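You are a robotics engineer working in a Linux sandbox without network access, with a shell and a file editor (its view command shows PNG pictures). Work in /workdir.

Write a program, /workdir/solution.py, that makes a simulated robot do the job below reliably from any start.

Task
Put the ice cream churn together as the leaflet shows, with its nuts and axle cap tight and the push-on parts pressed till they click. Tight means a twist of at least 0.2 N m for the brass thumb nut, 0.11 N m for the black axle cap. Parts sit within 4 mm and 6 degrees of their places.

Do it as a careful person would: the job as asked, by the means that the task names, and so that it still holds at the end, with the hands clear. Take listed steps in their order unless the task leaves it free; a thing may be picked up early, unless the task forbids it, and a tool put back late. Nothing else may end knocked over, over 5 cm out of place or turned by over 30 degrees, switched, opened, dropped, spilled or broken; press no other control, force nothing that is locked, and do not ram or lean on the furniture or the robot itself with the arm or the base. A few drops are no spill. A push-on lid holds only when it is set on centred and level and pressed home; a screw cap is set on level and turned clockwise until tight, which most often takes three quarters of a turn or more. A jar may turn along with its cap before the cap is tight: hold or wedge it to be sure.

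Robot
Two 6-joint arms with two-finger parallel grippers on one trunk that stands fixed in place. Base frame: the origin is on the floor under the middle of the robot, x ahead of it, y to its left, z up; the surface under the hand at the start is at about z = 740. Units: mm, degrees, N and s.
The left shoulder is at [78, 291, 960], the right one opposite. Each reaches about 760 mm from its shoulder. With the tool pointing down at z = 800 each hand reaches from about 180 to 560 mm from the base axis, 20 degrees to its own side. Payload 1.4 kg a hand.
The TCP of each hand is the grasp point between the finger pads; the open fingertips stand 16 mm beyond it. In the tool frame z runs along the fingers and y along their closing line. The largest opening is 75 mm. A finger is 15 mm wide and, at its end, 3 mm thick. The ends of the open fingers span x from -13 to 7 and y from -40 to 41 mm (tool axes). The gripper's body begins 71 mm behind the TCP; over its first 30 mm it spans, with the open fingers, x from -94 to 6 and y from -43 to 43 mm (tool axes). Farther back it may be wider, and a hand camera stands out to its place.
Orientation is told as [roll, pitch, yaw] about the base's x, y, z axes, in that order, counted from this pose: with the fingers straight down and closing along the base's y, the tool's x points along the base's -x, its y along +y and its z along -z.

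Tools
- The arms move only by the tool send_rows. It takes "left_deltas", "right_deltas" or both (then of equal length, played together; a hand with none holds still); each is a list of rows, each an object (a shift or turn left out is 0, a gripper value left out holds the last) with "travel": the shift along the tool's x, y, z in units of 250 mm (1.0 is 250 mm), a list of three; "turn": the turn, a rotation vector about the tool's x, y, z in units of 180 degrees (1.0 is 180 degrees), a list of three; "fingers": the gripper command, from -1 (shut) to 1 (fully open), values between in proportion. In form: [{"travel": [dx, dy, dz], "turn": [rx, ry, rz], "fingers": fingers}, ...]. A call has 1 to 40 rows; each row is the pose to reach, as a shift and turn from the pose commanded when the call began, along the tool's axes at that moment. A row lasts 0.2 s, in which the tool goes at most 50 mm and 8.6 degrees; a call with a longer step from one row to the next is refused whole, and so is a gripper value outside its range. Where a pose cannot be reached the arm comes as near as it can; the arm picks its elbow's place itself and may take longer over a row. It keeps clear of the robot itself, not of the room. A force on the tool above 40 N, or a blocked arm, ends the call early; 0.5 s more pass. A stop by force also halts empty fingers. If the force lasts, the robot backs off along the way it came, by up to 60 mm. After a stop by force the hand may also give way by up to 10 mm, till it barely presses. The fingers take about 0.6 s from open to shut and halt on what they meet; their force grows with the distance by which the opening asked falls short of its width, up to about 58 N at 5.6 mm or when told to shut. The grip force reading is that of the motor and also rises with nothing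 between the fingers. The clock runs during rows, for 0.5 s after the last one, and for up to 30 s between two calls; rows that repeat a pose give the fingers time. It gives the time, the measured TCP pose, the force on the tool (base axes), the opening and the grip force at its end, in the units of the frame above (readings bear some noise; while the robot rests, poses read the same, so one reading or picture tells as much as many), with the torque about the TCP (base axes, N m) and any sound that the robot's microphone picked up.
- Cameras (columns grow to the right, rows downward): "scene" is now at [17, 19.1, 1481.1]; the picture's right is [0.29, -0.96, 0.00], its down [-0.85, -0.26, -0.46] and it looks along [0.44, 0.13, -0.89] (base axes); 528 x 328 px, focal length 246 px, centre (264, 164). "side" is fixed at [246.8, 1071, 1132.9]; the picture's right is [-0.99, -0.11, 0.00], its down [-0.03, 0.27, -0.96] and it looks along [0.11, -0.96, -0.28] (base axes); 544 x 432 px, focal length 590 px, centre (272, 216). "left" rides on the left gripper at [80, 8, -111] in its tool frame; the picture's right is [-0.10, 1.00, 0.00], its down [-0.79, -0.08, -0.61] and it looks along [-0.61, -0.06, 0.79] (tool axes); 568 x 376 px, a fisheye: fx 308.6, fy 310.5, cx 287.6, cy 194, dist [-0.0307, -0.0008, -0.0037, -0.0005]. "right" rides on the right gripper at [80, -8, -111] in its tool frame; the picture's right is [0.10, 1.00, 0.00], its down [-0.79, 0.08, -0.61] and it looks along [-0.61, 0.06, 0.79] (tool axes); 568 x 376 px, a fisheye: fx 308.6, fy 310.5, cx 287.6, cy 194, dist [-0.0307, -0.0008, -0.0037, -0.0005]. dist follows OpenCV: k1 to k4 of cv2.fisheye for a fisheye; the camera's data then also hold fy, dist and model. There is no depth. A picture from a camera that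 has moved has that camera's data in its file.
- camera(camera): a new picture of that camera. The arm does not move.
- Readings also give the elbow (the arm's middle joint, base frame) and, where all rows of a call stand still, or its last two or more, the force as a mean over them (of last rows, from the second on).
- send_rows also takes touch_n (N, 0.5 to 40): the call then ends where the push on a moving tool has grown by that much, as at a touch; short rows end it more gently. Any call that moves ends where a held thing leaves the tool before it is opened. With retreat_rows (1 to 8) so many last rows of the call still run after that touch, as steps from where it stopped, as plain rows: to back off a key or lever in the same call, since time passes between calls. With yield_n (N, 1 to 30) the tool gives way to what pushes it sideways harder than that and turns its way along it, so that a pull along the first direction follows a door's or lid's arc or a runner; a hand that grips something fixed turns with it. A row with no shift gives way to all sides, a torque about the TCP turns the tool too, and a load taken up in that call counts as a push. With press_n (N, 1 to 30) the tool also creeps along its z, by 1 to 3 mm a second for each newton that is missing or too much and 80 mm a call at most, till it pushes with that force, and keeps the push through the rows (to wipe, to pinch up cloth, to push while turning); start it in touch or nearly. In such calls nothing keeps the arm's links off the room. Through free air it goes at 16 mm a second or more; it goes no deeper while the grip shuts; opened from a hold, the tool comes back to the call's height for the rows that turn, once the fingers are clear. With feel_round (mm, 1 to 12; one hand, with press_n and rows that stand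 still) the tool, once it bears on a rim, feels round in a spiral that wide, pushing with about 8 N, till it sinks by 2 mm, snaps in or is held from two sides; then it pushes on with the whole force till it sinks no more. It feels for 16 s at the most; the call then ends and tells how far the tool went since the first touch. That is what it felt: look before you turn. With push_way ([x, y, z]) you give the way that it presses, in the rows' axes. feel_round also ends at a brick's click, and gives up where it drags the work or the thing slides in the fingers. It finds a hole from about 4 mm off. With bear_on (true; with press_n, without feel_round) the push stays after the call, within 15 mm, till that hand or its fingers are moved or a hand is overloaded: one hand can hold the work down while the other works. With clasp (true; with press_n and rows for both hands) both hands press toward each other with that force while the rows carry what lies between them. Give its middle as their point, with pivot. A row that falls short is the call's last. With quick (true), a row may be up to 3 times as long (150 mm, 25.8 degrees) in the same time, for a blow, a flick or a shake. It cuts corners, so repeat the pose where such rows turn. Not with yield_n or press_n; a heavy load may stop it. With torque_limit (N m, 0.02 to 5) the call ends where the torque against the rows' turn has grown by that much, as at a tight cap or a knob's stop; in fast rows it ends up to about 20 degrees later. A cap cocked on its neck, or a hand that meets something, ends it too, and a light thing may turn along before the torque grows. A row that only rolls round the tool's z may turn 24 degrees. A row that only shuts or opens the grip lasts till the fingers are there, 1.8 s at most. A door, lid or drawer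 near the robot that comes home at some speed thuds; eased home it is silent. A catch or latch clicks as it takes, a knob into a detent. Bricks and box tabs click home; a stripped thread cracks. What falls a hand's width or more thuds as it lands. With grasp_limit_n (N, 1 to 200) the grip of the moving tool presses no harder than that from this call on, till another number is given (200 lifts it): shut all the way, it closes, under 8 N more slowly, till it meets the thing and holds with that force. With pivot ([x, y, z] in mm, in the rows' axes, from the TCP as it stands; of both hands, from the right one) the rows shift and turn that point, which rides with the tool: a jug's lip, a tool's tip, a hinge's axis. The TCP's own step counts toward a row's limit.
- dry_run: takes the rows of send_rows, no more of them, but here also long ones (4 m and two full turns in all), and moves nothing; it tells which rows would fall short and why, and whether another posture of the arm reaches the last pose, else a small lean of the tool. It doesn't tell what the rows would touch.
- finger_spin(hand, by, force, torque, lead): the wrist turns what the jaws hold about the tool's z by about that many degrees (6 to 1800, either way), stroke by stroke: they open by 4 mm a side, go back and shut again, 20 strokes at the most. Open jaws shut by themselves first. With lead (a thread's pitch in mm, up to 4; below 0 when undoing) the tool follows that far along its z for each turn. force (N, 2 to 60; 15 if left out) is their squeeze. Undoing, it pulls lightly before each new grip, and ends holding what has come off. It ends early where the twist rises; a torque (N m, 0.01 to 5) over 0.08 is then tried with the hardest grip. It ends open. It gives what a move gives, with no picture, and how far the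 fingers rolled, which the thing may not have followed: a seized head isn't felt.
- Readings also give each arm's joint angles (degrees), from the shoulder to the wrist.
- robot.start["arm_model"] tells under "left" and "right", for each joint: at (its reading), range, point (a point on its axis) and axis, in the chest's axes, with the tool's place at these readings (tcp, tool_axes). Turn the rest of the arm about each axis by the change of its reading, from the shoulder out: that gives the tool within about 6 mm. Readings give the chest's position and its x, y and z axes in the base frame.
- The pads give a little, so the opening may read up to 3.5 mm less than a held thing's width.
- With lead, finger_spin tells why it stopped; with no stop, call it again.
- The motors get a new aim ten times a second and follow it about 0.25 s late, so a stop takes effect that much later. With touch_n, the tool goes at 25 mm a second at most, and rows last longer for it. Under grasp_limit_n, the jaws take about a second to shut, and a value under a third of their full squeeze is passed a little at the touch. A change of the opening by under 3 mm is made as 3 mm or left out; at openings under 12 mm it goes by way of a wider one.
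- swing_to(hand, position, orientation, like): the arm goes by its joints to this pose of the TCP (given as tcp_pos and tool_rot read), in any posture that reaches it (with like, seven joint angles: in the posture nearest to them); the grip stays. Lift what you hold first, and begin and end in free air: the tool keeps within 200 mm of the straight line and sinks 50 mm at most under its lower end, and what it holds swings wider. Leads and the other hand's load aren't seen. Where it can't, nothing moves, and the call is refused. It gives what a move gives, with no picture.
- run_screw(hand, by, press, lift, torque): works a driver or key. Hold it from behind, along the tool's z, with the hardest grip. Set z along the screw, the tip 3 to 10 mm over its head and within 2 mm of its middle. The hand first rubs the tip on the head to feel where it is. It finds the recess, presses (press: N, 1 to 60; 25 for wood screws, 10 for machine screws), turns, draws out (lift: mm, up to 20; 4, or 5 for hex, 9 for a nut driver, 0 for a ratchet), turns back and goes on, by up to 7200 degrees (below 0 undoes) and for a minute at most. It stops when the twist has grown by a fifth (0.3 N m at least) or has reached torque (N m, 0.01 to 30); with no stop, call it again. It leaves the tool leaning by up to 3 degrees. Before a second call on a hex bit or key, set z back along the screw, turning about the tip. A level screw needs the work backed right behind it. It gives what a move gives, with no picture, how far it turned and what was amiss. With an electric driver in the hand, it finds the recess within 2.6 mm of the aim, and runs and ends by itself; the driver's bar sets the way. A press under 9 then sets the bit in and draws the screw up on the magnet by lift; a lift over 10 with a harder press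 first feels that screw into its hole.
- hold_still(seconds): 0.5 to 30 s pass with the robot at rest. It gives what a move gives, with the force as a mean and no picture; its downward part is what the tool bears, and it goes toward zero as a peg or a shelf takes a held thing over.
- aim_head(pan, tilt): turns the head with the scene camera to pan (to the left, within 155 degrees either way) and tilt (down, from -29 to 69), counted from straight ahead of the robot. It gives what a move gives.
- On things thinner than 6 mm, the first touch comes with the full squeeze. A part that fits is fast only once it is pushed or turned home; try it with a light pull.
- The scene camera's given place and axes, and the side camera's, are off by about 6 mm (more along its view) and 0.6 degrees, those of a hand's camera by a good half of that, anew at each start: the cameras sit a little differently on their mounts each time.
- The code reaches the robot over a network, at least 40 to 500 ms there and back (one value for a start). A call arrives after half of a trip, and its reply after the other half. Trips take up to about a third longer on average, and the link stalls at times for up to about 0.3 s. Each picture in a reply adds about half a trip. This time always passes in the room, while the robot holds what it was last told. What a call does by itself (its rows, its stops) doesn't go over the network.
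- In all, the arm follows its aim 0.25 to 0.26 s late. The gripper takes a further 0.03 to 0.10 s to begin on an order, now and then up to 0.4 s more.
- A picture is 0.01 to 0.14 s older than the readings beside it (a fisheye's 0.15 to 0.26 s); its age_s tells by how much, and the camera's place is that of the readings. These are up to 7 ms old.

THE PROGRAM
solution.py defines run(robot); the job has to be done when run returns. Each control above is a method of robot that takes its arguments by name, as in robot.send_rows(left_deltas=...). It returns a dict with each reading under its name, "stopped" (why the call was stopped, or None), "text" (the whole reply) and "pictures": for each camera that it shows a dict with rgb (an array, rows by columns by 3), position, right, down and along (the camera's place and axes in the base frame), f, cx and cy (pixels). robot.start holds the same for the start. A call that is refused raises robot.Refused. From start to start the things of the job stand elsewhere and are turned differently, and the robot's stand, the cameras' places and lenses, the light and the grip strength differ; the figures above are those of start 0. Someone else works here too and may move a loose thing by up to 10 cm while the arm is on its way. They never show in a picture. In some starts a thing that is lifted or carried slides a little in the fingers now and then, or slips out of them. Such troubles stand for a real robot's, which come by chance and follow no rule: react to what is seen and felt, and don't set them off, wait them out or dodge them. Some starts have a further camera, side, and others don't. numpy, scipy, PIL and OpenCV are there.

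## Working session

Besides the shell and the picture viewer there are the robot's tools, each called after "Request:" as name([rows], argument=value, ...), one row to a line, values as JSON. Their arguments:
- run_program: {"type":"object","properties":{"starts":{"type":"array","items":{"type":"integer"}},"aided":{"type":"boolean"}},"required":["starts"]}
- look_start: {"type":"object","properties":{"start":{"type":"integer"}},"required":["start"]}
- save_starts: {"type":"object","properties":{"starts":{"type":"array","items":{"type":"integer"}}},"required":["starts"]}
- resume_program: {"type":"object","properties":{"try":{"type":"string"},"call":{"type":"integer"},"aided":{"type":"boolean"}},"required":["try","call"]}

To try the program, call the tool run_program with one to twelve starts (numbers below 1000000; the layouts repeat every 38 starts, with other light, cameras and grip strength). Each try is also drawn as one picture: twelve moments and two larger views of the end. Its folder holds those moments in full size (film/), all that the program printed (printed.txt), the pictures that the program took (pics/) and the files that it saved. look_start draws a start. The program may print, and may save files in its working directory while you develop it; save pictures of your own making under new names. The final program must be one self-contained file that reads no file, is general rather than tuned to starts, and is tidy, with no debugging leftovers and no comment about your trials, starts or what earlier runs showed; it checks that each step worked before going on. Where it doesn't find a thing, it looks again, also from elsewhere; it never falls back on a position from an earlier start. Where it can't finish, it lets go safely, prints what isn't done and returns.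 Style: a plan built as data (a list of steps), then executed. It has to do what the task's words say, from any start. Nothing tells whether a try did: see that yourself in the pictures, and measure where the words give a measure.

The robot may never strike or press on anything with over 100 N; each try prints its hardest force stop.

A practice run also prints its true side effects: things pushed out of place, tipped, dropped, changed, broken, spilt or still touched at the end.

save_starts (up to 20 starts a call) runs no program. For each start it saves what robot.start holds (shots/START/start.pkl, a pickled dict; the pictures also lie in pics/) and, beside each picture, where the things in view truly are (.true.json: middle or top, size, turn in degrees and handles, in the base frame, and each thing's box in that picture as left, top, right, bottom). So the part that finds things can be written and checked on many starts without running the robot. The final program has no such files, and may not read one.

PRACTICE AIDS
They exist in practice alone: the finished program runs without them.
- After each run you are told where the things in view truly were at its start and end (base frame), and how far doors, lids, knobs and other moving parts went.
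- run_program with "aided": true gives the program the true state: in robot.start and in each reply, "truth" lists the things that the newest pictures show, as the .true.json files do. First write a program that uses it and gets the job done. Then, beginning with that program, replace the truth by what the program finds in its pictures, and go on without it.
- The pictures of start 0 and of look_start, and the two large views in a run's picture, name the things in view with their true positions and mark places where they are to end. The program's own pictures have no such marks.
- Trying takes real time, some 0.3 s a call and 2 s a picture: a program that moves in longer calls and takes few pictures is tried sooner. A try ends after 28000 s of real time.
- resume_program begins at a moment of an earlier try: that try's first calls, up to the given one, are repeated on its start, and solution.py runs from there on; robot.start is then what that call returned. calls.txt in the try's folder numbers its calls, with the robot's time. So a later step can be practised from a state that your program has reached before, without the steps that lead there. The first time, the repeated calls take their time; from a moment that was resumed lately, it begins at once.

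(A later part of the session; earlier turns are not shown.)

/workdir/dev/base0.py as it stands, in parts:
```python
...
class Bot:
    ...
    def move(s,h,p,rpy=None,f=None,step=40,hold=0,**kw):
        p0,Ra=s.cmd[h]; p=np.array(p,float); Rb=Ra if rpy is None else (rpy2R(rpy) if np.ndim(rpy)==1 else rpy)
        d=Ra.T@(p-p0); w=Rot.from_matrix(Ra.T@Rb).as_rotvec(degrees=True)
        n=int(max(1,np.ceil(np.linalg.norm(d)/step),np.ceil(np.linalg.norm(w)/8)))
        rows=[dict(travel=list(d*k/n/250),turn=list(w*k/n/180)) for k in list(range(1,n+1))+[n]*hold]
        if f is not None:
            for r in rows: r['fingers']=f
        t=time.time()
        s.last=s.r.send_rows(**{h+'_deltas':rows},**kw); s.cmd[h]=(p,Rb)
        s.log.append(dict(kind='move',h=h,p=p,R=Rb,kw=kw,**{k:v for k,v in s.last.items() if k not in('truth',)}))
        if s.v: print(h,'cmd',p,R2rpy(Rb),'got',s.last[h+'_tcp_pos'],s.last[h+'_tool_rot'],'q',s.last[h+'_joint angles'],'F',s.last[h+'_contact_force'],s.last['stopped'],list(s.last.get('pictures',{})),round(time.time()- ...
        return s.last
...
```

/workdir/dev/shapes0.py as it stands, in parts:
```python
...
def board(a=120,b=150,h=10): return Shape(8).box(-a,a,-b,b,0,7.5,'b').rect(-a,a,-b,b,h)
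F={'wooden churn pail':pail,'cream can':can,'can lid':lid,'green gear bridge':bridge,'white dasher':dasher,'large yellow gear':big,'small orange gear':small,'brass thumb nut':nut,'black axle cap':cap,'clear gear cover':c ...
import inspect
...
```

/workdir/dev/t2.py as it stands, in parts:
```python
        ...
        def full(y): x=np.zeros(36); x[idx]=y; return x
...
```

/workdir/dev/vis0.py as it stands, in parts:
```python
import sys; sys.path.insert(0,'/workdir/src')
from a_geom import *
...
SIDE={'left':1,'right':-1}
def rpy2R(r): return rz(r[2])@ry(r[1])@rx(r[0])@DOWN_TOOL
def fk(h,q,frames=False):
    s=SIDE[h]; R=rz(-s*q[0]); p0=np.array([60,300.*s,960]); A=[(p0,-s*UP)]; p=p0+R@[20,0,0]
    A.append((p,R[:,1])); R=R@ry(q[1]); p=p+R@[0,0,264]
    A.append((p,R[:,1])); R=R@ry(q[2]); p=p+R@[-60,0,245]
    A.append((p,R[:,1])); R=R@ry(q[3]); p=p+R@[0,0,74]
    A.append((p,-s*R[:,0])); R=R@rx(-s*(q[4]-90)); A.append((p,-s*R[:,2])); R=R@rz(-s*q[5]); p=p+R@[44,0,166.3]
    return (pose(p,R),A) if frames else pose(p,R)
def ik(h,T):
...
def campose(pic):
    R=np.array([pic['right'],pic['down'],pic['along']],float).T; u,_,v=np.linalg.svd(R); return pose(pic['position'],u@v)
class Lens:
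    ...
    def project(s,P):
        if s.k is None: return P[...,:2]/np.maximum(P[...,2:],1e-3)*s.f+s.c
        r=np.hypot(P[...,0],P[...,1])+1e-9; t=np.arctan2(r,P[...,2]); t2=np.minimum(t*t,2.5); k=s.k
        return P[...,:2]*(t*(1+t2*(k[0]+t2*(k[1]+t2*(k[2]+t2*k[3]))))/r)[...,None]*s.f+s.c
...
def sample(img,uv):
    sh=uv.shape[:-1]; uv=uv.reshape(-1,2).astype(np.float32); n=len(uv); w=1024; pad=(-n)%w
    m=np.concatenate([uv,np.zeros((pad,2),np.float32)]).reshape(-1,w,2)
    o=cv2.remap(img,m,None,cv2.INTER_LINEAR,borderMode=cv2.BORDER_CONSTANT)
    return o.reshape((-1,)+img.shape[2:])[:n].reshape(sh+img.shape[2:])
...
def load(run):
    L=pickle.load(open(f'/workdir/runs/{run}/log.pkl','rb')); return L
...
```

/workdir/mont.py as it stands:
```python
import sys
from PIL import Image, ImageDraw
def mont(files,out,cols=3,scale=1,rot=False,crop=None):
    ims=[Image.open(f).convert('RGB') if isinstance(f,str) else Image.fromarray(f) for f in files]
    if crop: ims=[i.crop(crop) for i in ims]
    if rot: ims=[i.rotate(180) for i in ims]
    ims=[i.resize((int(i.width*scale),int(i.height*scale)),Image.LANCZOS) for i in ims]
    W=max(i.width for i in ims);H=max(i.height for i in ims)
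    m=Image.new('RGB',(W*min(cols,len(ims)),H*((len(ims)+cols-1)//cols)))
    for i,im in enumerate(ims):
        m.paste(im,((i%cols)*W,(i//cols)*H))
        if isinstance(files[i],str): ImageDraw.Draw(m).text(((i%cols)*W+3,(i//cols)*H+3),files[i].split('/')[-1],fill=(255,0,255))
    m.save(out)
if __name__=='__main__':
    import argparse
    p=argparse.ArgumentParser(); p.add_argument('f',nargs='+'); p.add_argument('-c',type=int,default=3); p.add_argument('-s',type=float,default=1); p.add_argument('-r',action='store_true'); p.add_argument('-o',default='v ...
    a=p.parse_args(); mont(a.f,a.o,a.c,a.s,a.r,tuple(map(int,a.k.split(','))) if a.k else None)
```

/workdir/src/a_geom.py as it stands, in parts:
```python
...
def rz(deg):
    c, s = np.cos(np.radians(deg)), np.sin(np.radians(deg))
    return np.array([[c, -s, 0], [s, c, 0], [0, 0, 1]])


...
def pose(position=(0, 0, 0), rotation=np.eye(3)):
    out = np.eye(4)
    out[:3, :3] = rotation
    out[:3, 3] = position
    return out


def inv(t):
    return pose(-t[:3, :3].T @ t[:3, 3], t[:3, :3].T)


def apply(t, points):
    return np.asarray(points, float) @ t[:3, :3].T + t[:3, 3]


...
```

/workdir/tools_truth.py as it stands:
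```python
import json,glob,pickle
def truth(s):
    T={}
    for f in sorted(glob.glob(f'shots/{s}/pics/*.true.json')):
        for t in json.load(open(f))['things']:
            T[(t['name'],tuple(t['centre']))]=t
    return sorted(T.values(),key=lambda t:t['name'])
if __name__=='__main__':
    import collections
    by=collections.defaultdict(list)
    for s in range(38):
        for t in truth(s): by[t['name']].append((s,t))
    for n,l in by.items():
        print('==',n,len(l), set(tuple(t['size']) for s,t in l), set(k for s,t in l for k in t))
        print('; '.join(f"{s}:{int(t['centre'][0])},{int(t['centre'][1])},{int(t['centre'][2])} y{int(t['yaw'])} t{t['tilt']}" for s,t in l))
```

View /workdir/v/a.png

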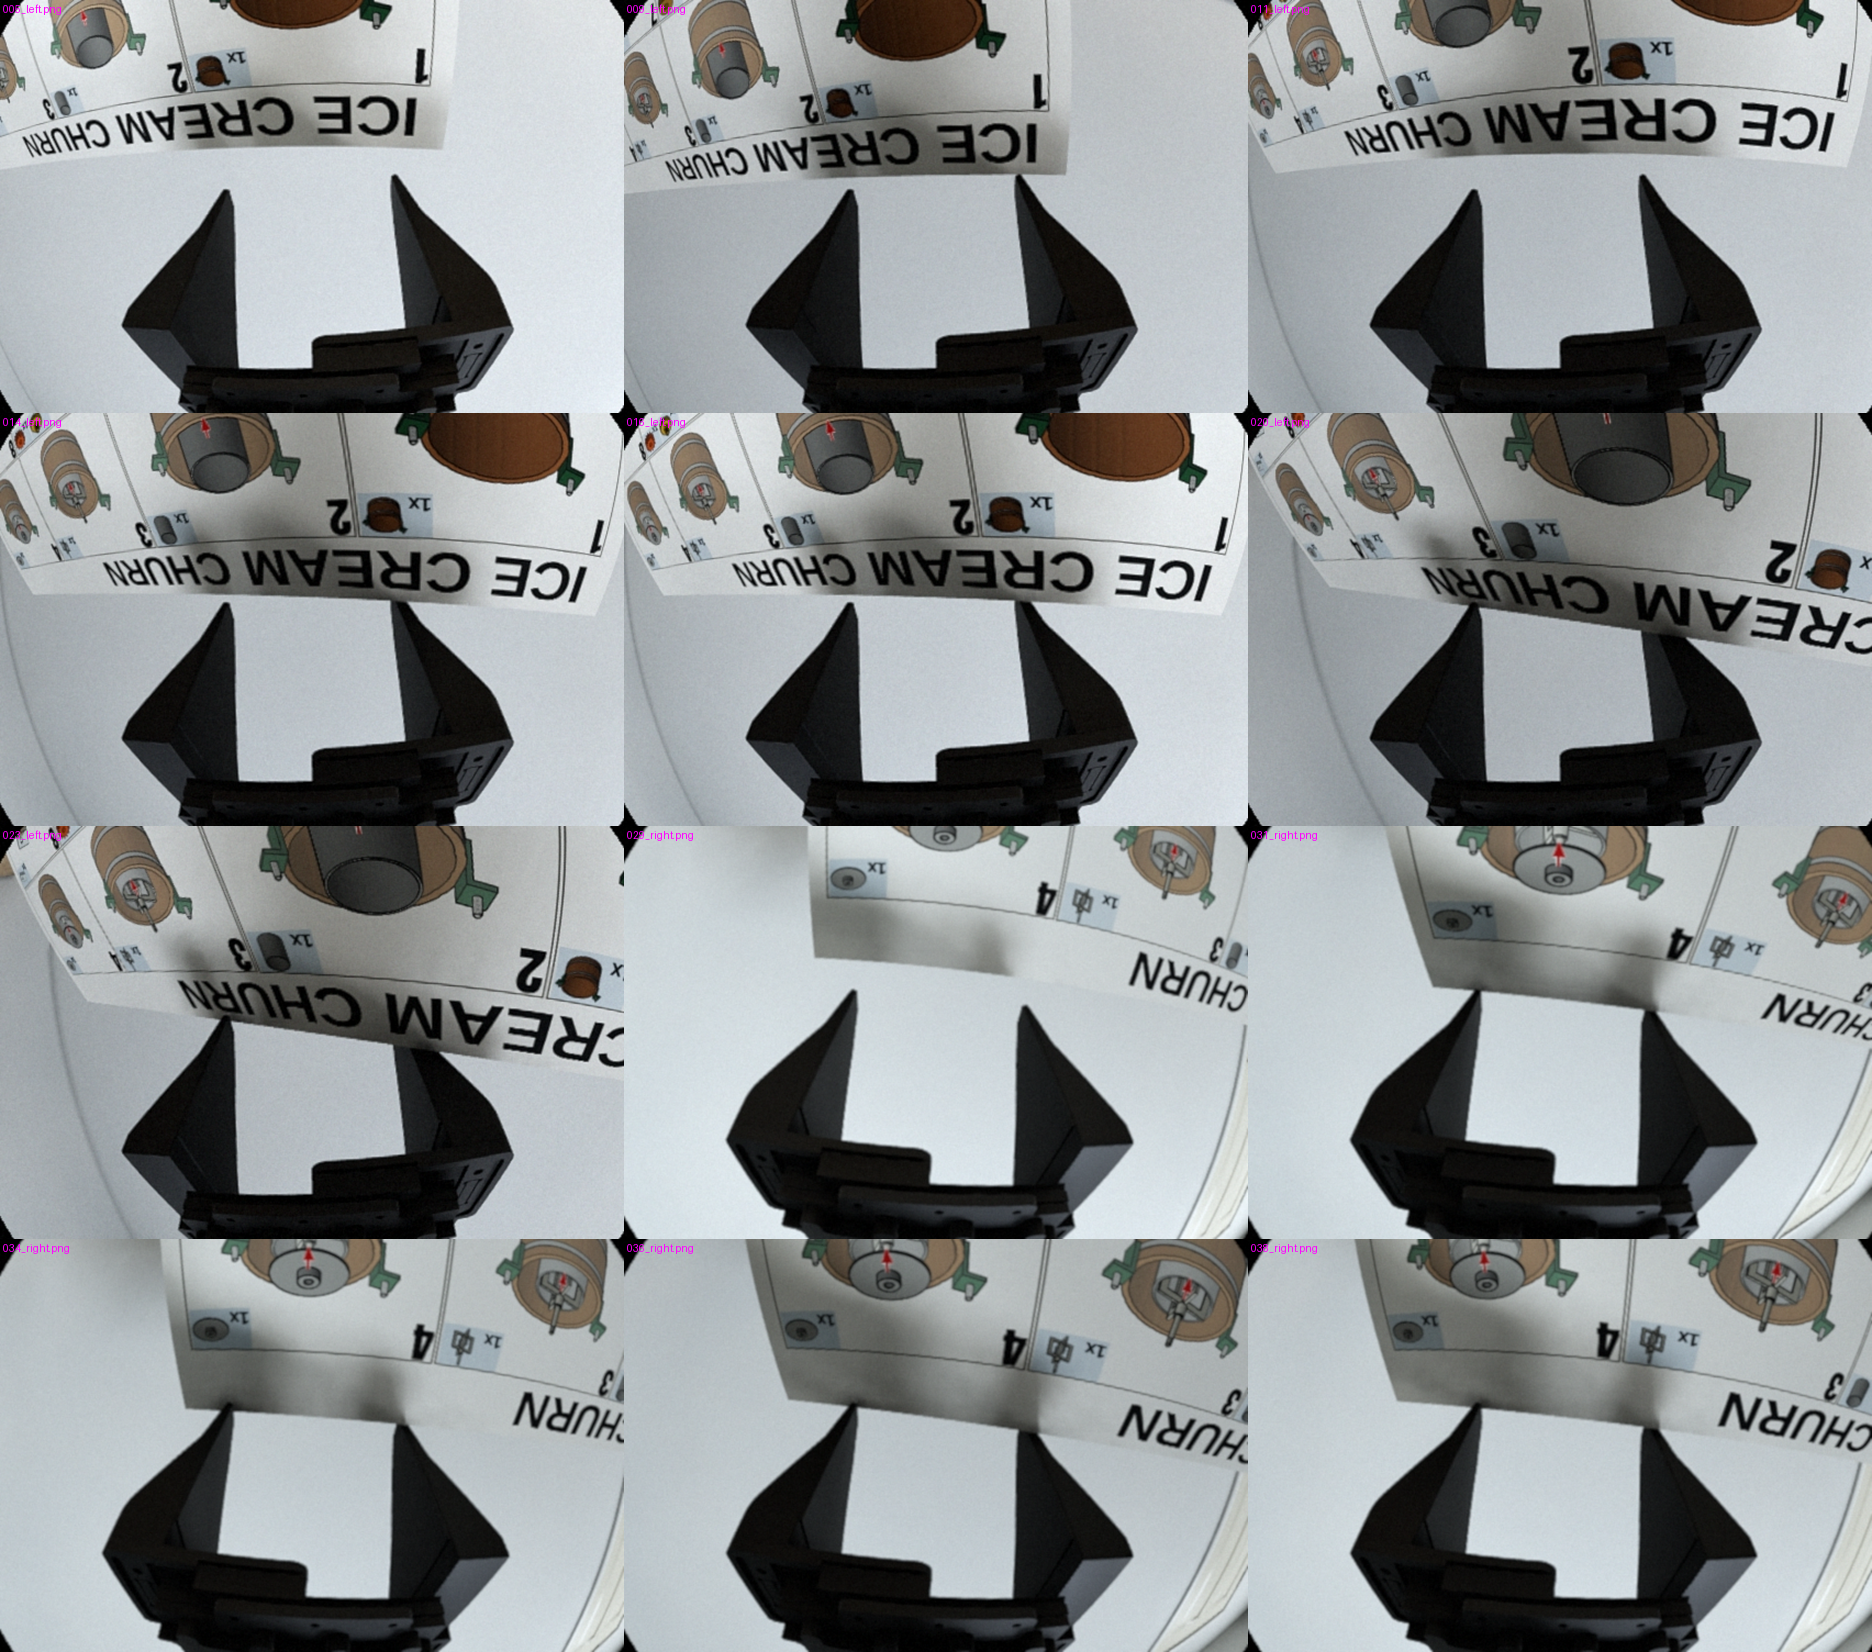

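```bash
cd /workdir && ls runs/008_start5/pics/*.png | wc -l; python3 mont.py $(ls runs/008_start5/pics/*_left.png | sed -n '8p;10p;20p;45p;50p;54p') $(ls runs/008_start5/pics/*_right.png | sed -n '8p;10p;20p;45p;50p;54p') -c 3 -s 1.1 -o v/a.png
```

```text
116
```

View /workdir/v/a.png

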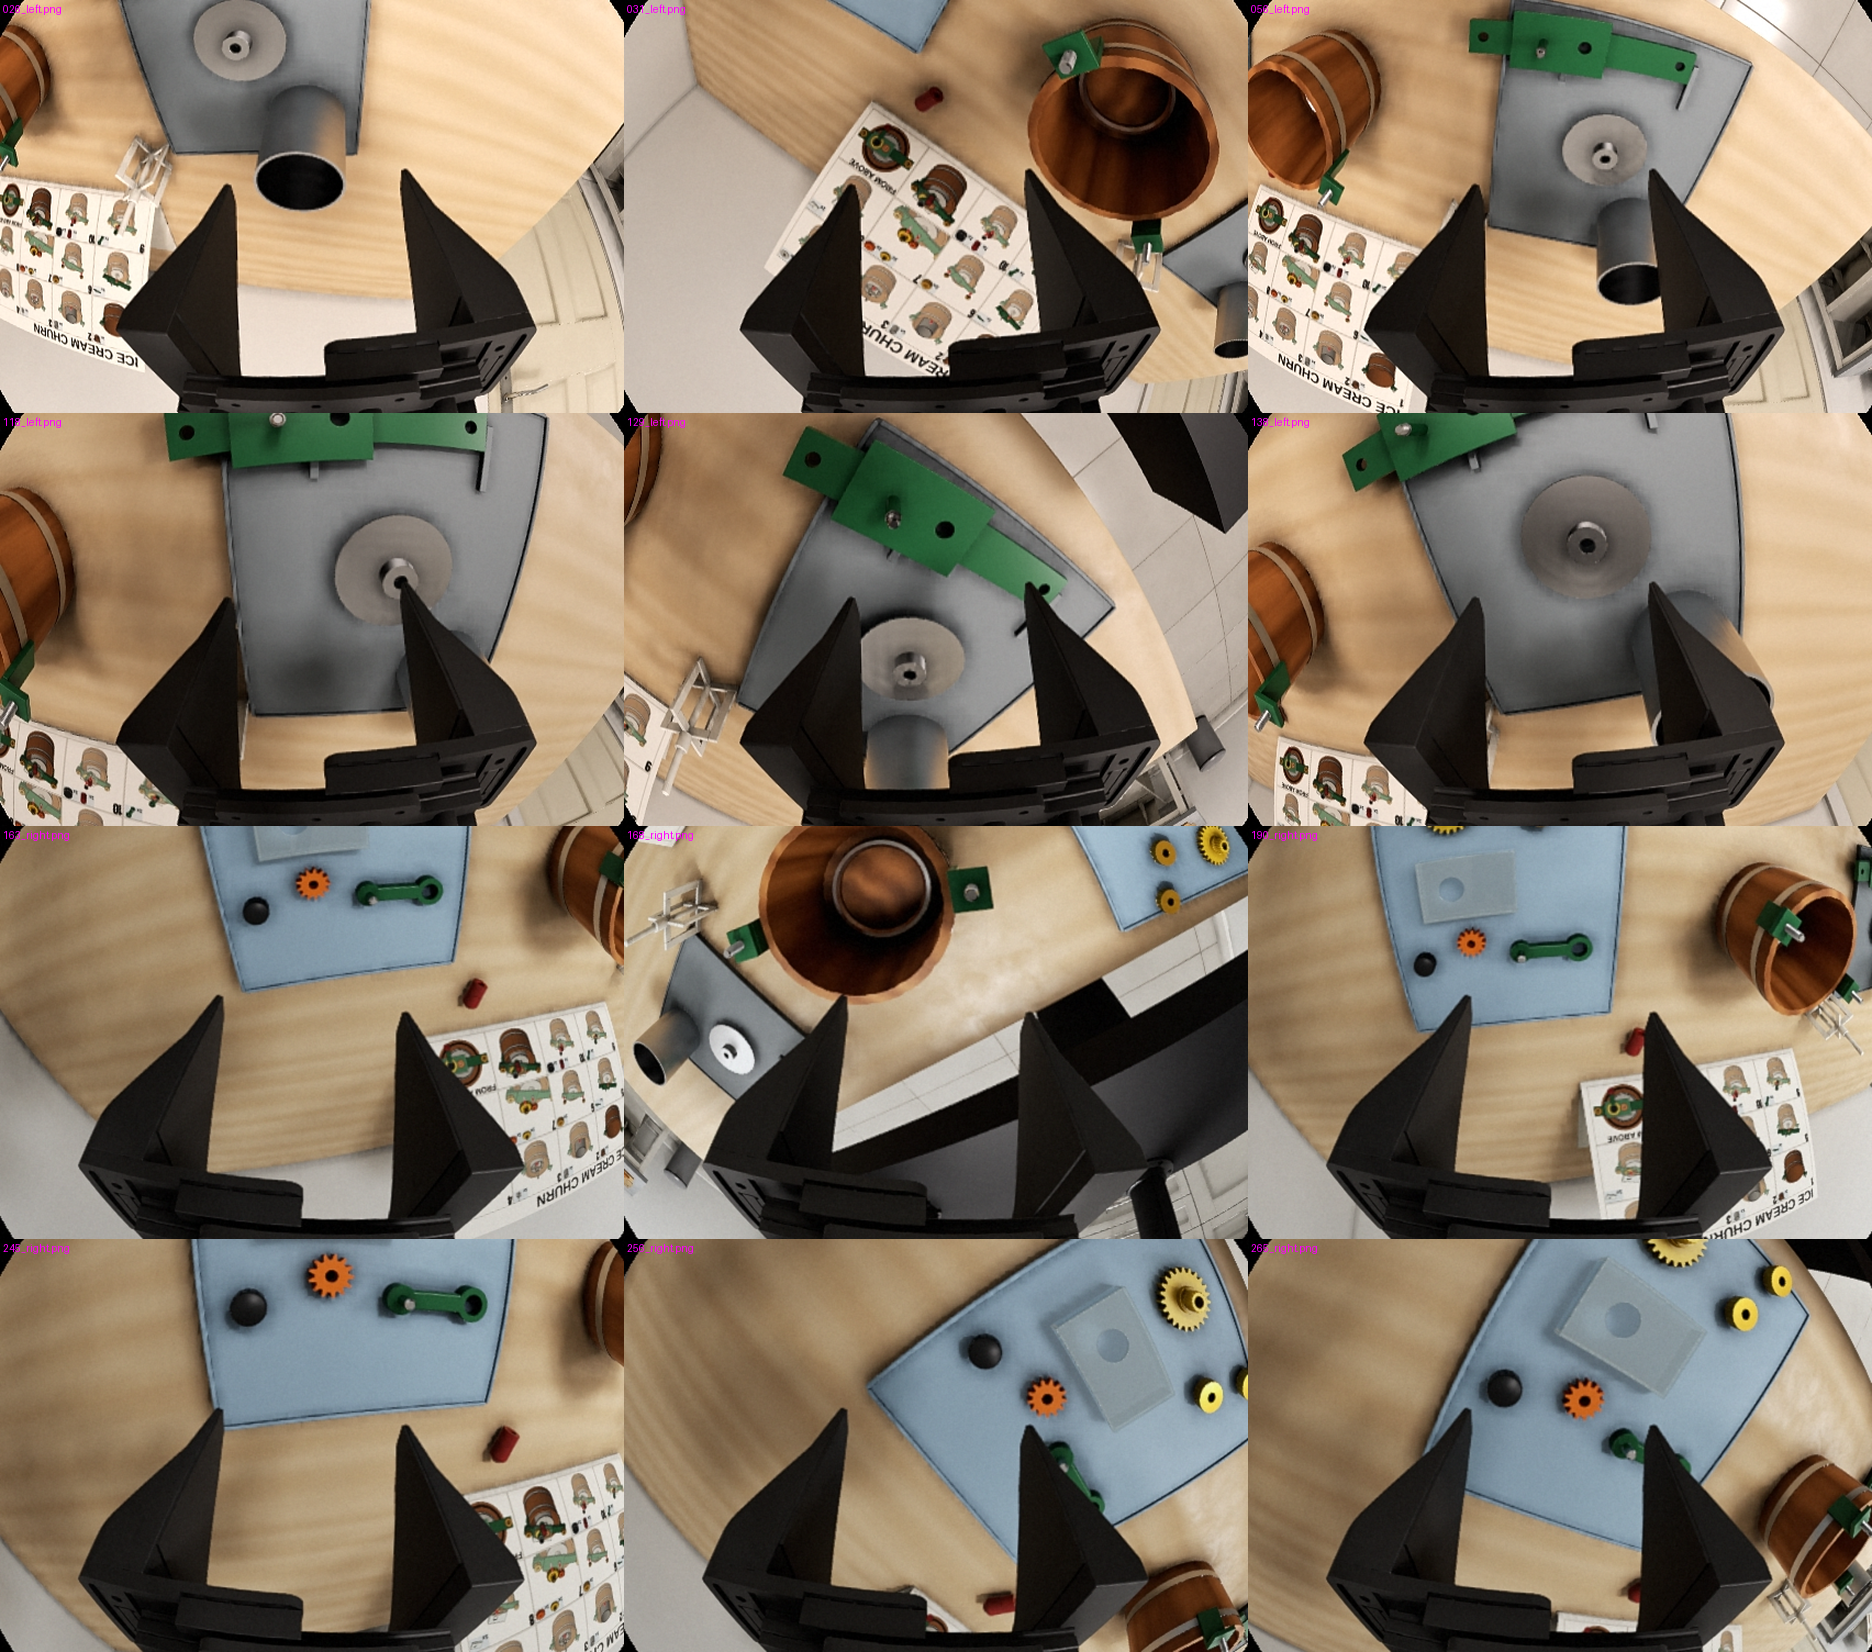

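```bash
cd /workdir && cat > dev/lay.py <<'E'
import sys; sys.path.insert(0,'/workdir'); sys.path.insert(0,'/workdir/src')
from a_geom import *
from tools_truth import truth
from mont import mont
ims=[]
col={'pail':(150,80,20),'cream':(90,90,90),'dasher':(200,0,200),'lid':(160,160,160),'bridge':(0,150,0),'yellow':(220,200,0),'nut':(160,130,0),'orange':(255,120,0),'cover':(0,200,200),'green crank':(0,100,0),'cap':(0,0,0),'grip':(255,0,0),'board':(120,150,255),'leaflet':(0,0,255)}
k=.3
for s in range(38):
    im=np.full((300,420,3),255,np.uint8); f=lambda p:(int((780-p[1])*k),int((980-p[0])*k))
    for y in(300,-300):
        cv2.circle(im,f((60,y)),int(450*k),(200,200,200)); cv2.circle(im,f((60,y)),int(650*k),(230,230,230)); cv2.circle(im,f((60,y)),3,(0,0,0))
    o=[]
    for t in truth(s):
        c=[v for n,v in col.items() if n in t['name']][0]; a,b,h=np.array(t['size'])/2
        P=np.array([[a,b,0],[-a,b,0],[-a,-b,0],[a,-b,0]])@rz(t['yaw']).T+t['centre']
        if a==b: cv2.circle(im,f(t['centre']),int(a*k),c,-1)
        else: cv2.polylines(im,[np.array([f(p) for p in P])],True,c,1)
        d=[int(np.hypot(t['centre'][0]-60,t['centre'][1]-y)) for y in(300,-300)]
        if 'leaf' in t['name']:
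            if s<6: print(t)
        elif min(d)>530: o.append((t['name'].split()[-1],d))
    print(s,o)
    cv2.putText(im,str(s),(5,20),0,.6,(0,0,0)); im[0]=0; im[:,0]=0; ims.append(im)
mont(ims[:20],'/workdir/v/a.png',4,1);mont(ims[20:],'/workdir/v/b.png',4,1)
E
python3 dev/lay.py
```

```text
{'name': 'churn leaflet', 'centre': [707.0, 176.0, 873.0], 'size': [420.0, 193.0, 265.0], 'yaw': -79.0, 'tilt': 0, 'foot_top_z': [740.0, 1005.0], 'box': [0, 118, 141, 347]}
0 [('grip', [711, 549])]
1 [('can', [543, 847])]
2 [('dasher', [550, 796])]
3 [('dasher', [623, 870]), ('pail', [539, 559])]
4 [('can', [594, 968]), ('crank', [642, 575]), ('gear', [576, 534]), ('grip', [663, 654]), ('dasher', [733, 1039])]
5 [('grip', [634, 577])]
6 []
7 [('can', [538, 977])]
8 [('can', [684, 1015]), ('grip', [754, 658])]
9 [('can', [562, 931]), ('grip', [789, 534])]
10 [('grip', [708, 538]), ('dasher', [542, 908])]
11 [('grip', [657, 604])]
12 [('grip', [751, 602]), ('dasher', [596, 835]), ('pail', [533, 577])]
13 [('can', [564, 1005])]
14 [('can', [569, 997]), ('grip', [644, 640])]
15 [('can', [703, 1060]), ('grip', [772, 664]), ('dasher', [557, 898])]
16 [('can', [555, 887]), ('grip', [830, 533])]
17 [('can', [576, 926]), ('grip', [803, 534]), ('dasher', [558, 833])]
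18 [('can', [548, 890]), ('grip', [789, 542]), ('dasher', [614, 824]), ('pail', [586, 620])]
19 [('can', [543, 878]), ('dasher', [542, 777])]
20 [('can', [564, 968]), ('dasher', [536, 873])]
21 [('can', [602, 904]), ('grip', [716, 623])]
22 [('can', [637, 929]), ('grip', [764, 623])]
23 [('grip', [801, 548]), ('pail', [566, 631])]
24 [('can', [593, 918])]
25 [('can', [550, 960]), ('grip', [612, 574])]
26 [('grip', [644, 600])]
27 [('nut', [918, 546]), ('grip', [812, 550]), ('dasher', [698, 881]), ('pail', [614, 557])]
28 [('can', [613, 969]), ('grip', [600, 614])]
29 [('grip', [753, 531])]
30 []
31 [('grip', [780, 659]), ('dasher', [547, 802]), ('pail', [548, 585])]
32 [('can', [555, 975]), ('grip', [673, 640]), ('dasher', [532, 885])]
33 []
34 [('can', [579, 869]), ('grip', [868, 676]), ('dasher', [561, 753]), ('pail', [595, 586])]
35 [('can', [596, 876]), ('pail', [531, 559])]
36 [('can', [571, 956]), ('grip', [789, 643]), ('pail', [559, 665])]
37 [('can', [608, 998]), ('crank', [619, 537]), ('grip', [731, 676]), ('dasher', [600, 925])]
```

View /workdir/v/a.png

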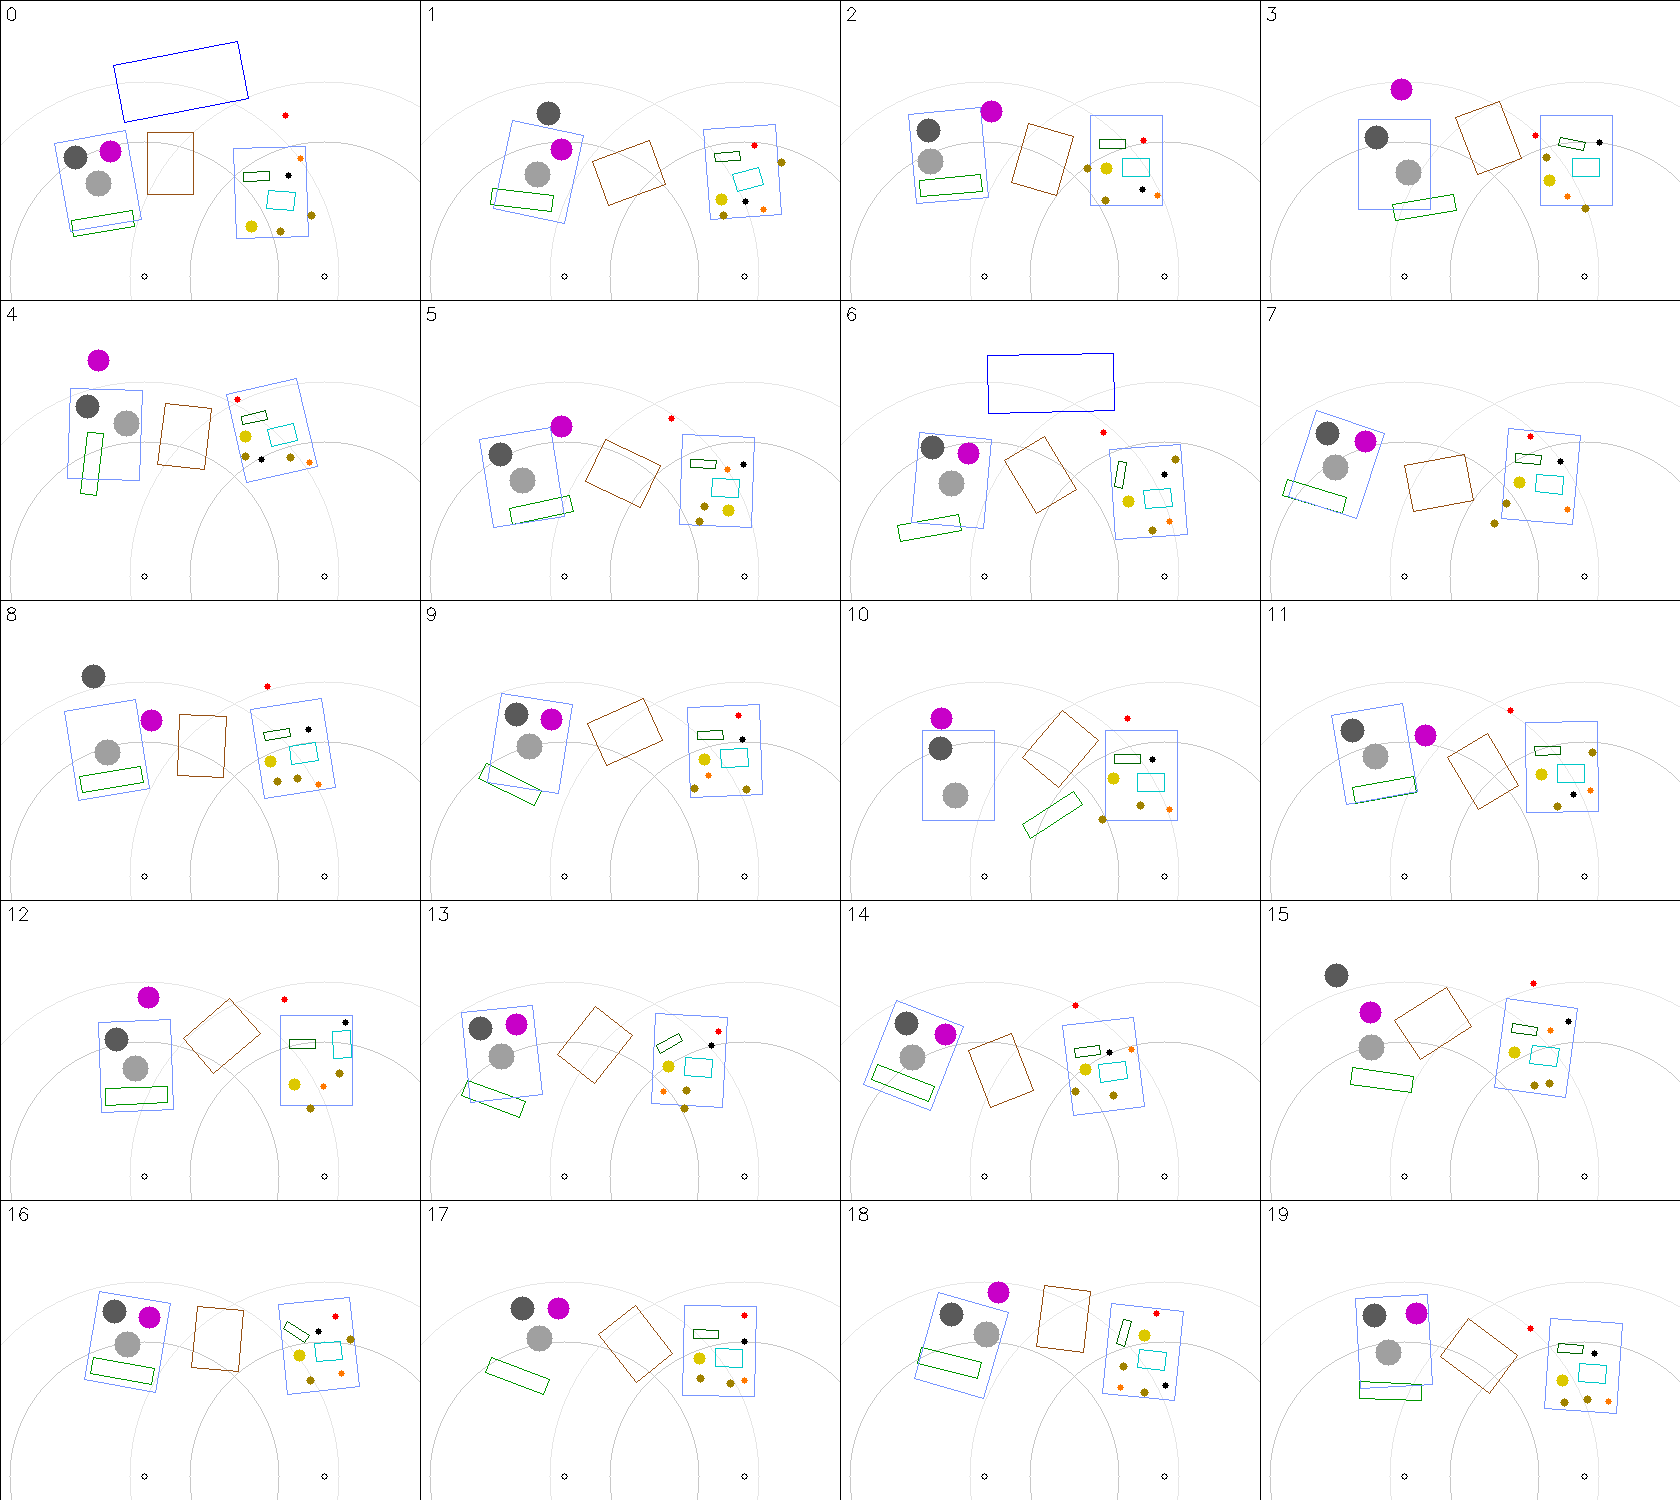

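```bash
cd /workdir/dev && cat > t5.py <<'E'
from vis0 import *
def jac(h,q):
    T,A=fk(h,q,True); return np.array([np.r_[np.cross(a,T[:3,3]-p)/1000,a] for p,a in A]).T
for run in ('008_start5','008_start2','008_start24'):
  L=load(run)
  for h in SIDE:
    tau=[];lag=[]
    for e in L:
        if e['kind']!='move' or e['h']!=h or h+'_mean force' not in e: continue
        q=ik(h,pose(e[h+'_tcp_pos'],rpy2R(e[h+'_tool_rot']))); c=ik(h,pose(e['p'],e['R']))
        tau.append(jac(h,q).T@np.r_[e[h+'_mean force'],e[h+'_moment']]); lag.append(c-q)
    tau=np.array(tau);lag=np.array(lag)
    print(run,h,'K',np.array([np.polyfit(np.radians(lag[:,j]),tau[:,j],1)[0] for j in range(6)]),'off',np.array([np.polyfit(np.radians(lag[:,j]),tau[:,j],1)[1] for j in range(6)]),'corr',np.array([np.corrcoef(lag[:,j],tau[:,j])[0,1] for j in range(6)]),'mean lag',lag.mean(0))
print(np.c_[lag,tau][5:30])
print(e['text'])
print({k:v for k,v in e.items() if k!='text'})
print({k:v for k,v in [x for x in L if x['kind']=='cam'][-1]['pic'].items() if k!='rgb'})
E
python3 t5.py; cat > rect.py <<'E'
from vis0 import *
sys.path.insert(0,'/workdir'); from mont import mont
ims=[]
for s in range(38):
    pic=pickle.load(open(f'/workdir/shots/{s}/start.pkl','rb'))['pictures']['scene']
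    Y,X=np.meshgrid(np.arange(850,-750,-4),np.arange(1000,0,-4)); P=np.dstack([X,Y,X*0+740])
    im=sample(pic['rgb'],Lens(pic).project(apply(inv(campose(pic)),P))).copy(); cv2.putText(im,str(s),(5,20),0,.6,(255,0,255),2)
    for x in(200,300,400): im[(1000-x)//4,::4]=(255,0,0)
    ims.append(im)
mont(ims[:20],'/workdir/v/a.png',4,1.2);mont(ims[20:],'/workdir/v/b.png',4,1.2)
E
python3 rect.py
```

```text
008_start5 left K [-10.81  32.03 -80.99  26.41  -2.6   -2.75] off [-0.01  0.1   0.04  0.2   0.01  0.  ] corr [-0.26  0.85 -0.93  0.32 -0.29 -0.25] mean lag [ 0.02  0.16 -0.22  0.08  0.   -0.1 ]
008_start5 right K [-16.44  26.36 -77.75  31.34  -4.4   -1.53] off [ 0.02  0.05 -0.04  0.19  0.    0.01] corr [-0.36  0.77 -0.88  0.38 -0.42 -0.13] mean lag [ 0.03  0.24 -0.27  0.14  0.1  -0.09]
008_start2 left K [ -3.03  31.26 -92.04  25.96  -3.39  -3.34] off [0.02 0.15 0.05 0.15 0.   0.01] corr [-0.05  0.88 -0.88  0.45 -0.35 -0.26] mean lag [ 0.05  0.04 -0.14  0.13  0.05  0.03]
008_start2 right K [-22.08  30.34 -81.61  35.66  -2.05  -2.64] off [ 0.    0.18  0.05  0.21 -0.    0.02] corr [-0.33  0.76 -0.84  0.33 -0.25 -0.2 ] mean lag [ 0.03  0.09 -0.18  0.04 -0.12  0.  ]
008_start24 left K [ -8.8   21.19 -49.8   36.18   0.08  -1.83] off [-0.01  0.07  0.05  0.22  0.    0.  ] corr [-0.31  0.65 -0.69  0.47  0.01 -0.15] mean lag [-0.    0.2  -0.27  0.    0.03  0.04]
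008_start24 right K [ -4.8   21.58 -41.04  17.98  -2.11  -1.24] off [ 0.04  0.06 -0.06  0.1  -0.01 -0.01] corr [-0.14  0.67 -0.65  0.25 -0.25 -0.1 ] mean lag [-0.03  0.18 -0.32  0.13  0.03 -0.01]
[[-0.37  0.91 -0.84  0.48 -0.32 -1.08  0.07  0.74  1.4   1.19  0.02  0.14]
 [-0.43 -0.95  0.22 -0.    0.04 -0.06 -0.08 -0.2  -0.78 -0.57  0.05 -0.  ]
 [-0.3   0.55 -0.72  0.3  -0.4   0.36  0.4   0.32  0.74  0.47 -0.01 -0.12]
 [ 0.19  0.36 -0.4  -0.46  0.28 -0.32  0.05  0.55  1.41  0.98 -0.04 -0.1 ]
 [ 0.26  1.61 -2.23  1.17 -0.25 -0.13  0.16  0.73  1.56  1.19 -0.01 -0.03]
 [-0.48 -0.01 -0.17  0.41  0.39 -0.66  0.1  -0.27 -0.5  -0.4  -0.05  0.  ]
 [ 0.19  0.79 -0.45 -0.96 -0.17  0.53  0.45  1.15  1.86  1.61 -0.09 -0.06]
 [-0.27 -0.17 -0.01  0.04  0.21  0.02 -0.12 -0.23 -0.92 -0.81 -0.03  0.03]
 [ 0.27  0.73 -0.39  0.53 -0.18 -0.37 -0.21 -0.11  0.08  0.18  0.12  0.04]
 [ 0.02  0.3   0.46 -0.86  0.2   0.06 -0.1   0.81  1.37  1.22  0.01  0.08]
 [-0.06 -1.01  0.38  0.4   0.36  0.51 -0.08 -0.43 -1.16 -0.87  0.03  0.08]
 [ 0.12  0.34 -0.56  0.6   0.46  0.08  0.17 -0.23 -0.84 -0.56 -0.09  0.06]
 [ 0.33  0.96 -0.95  0.49 -0.37 -0.11  0.08  0.91  1.67  1.28 -0.03  0.12]
 [ 0.28 -1.6   2.27 -1.55  0.53  0.03  0.43 -0.46 -1.36 -1.   -0.11 -0.17]
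 [-0.35 -0.61  0.85 -0.75 -0.47  0.23  0.28 -0.34 -1.05 -0.7  -0.09 -0.04]
 [ 0.14  1.07 -1.11  0.59 -0.28 -0.31 -0.03  0.87  1.75  1.36  0.    0.25]
 [-0.4   0.94 -1.45  0.77  0.26  0.15 -0.14  0.54  1.12  0.87 -0.04 -0.  ]
 [ 0.04 -0.54  1.02 -1.03 -0.13 -0.09  0.02 -0.22 -0.87 -0.56  0.02 -0.11]
 [ 0.23  0.84 -0.5   0.15 -0.19  0.39  0.21  0.5   0.81  0.76  0.05 -0.09]
 [-0.28 -0.71  0.2  -0.26 -0.45 -0.39  0.04 -0.26 -0.91 -0.73 -0.01 -0.1 ]
 [-0.02 -0.82  0.83 -0.17  0.28  0.03  0.24 -0.22 -0.9  -0.7   0.03 -0.13]
 [ 0.16  0.91 -0.93  0.43  0.34  0.33 -0.25  0.39  0.91  0.69 -0.01  0.12]
 [-0.21 -0.54  0.05  0.04 -0.31  0.49  0.03 -0.37 -1.12 -0.8  -0.05  0.08]
 [ 0.17 -0.75  0.23  0.52 -0.51 -0.46 -0.   -0.17 -0.68 -0.52  0.06 -0.1 ]
 [-0.2   1.26 -1.53  0.84  0.5   0.54  0.21  1.21  1.86  1.6  -0.1  -0.17]]
time: 397.4
left_tcp_pos: [146.9, 519.8, 1000.2]
left_tool_rot: [0.3, 0.1, 59.4]
left_contact_force: [-0.3, -1.2, -1.5]
left_moment: [0.0, -0.01, -0.02]
left_gripper_width: 75.1
left_finger_force: 0.1
left_joint angles: [-66.9, 1.8, 0.0, 98.2, 80.1, 90.3, -7.4]
left_elbow: [70.8, 326.2, 1224.0]
right_tcp_pos: [150.0, -519.1, 1000.2]
right_tool_rot: [-0.3, -0.1, -59.5]
right_contact_force: [0.6, -0.5, -0.4]
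right_moment: [-0.03, 0.04, 0.02]
right_gripper_width: 75.1
right_finger_force: 0.1
right_joint angles: [-66.2, 1.7, 0.0, 98.2, 79.9, 90.3, -6.7]
right_elbow: [71.0, -326.0, 1224.0]
right joints allow a turn about the tool's z of: [130.0, -120.0]
chest position: [0.1, 0.1, 960.1]
chest axes: [[1.0, 0.0, 0.0], [0.0, 1.0, 0.0], [0.0, 0.0, 1.0]]
{'kind': 'move', 'h': 'right', 'p': array([ 150., -520., 1000.]), 'R': array([[-0.5 ,  0.87,  0.  ],
       [ 0.87,  0.5 ,  0.  ],
       [ 0.  ,  0.  , -1.  ]]), 'kw': {}, 'stopped': None, 'time': 397.4, 'left_tcp_pos': [146.9, 519.8, 1000.2], 'left_tool_rot': [0.3, 0.1, 59.4], 'left_contact_force': [-0.3, -1.2, -1.5], 'left_moment': [0.0, -0.01, -0.02], 'left_gripper_width': 75.1, 'left_finger_force': 0.1, 'left_joint angles': [-66.9, 1.8, 0.0, 98.2, 80.1, 90.3, -7.4], 'left_elbow': [70.8, 326.2, 1224.0], 'right_tcp_pos': [150.0, -519.1, 1000.2], 'right_tool_rot': [-0.3, -0.1, -59.5], 'right_contact_force': [0.6, -0.5, -0.4], 'right_moment': [-0.03, 0.04, 0.02], 'right_gripper_width': 75.1, 'right_finger_force': 0.1, 'right_joint angles': [-66.2, 1.7, 0.0, 98.2, 79.9, 90.3, -6.7], 'right_elbow': [71.0, -326.0, 1224.0], "right joints allow a turn about the tool's z of": [130.0, -120.0], 'chest position': [0.1, 0.1, 960.1], 'chest axes': [[1.0, 0.0, 0.0], [0.0, 1.0, 0.0], [0.0, 0.0, 1.0]], 'pictures': {}}
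{'position': array([ 278.2, -181.6,  954.8]), 'right': array([-0.03,  0.99, -0.13]), 'down': array([0.76, 0.11, 0.64]), 'along': array([ 0.64, -0.08, -0.76]), 'f': 308.6, 'cx': 287.6, 'cy': 194.0, 'fy': 310.5, 'dist': array([-0.03, -0.  , -0.  , -0.  ]), 'model': 'fisheye', 'age_s': 0.179}
```

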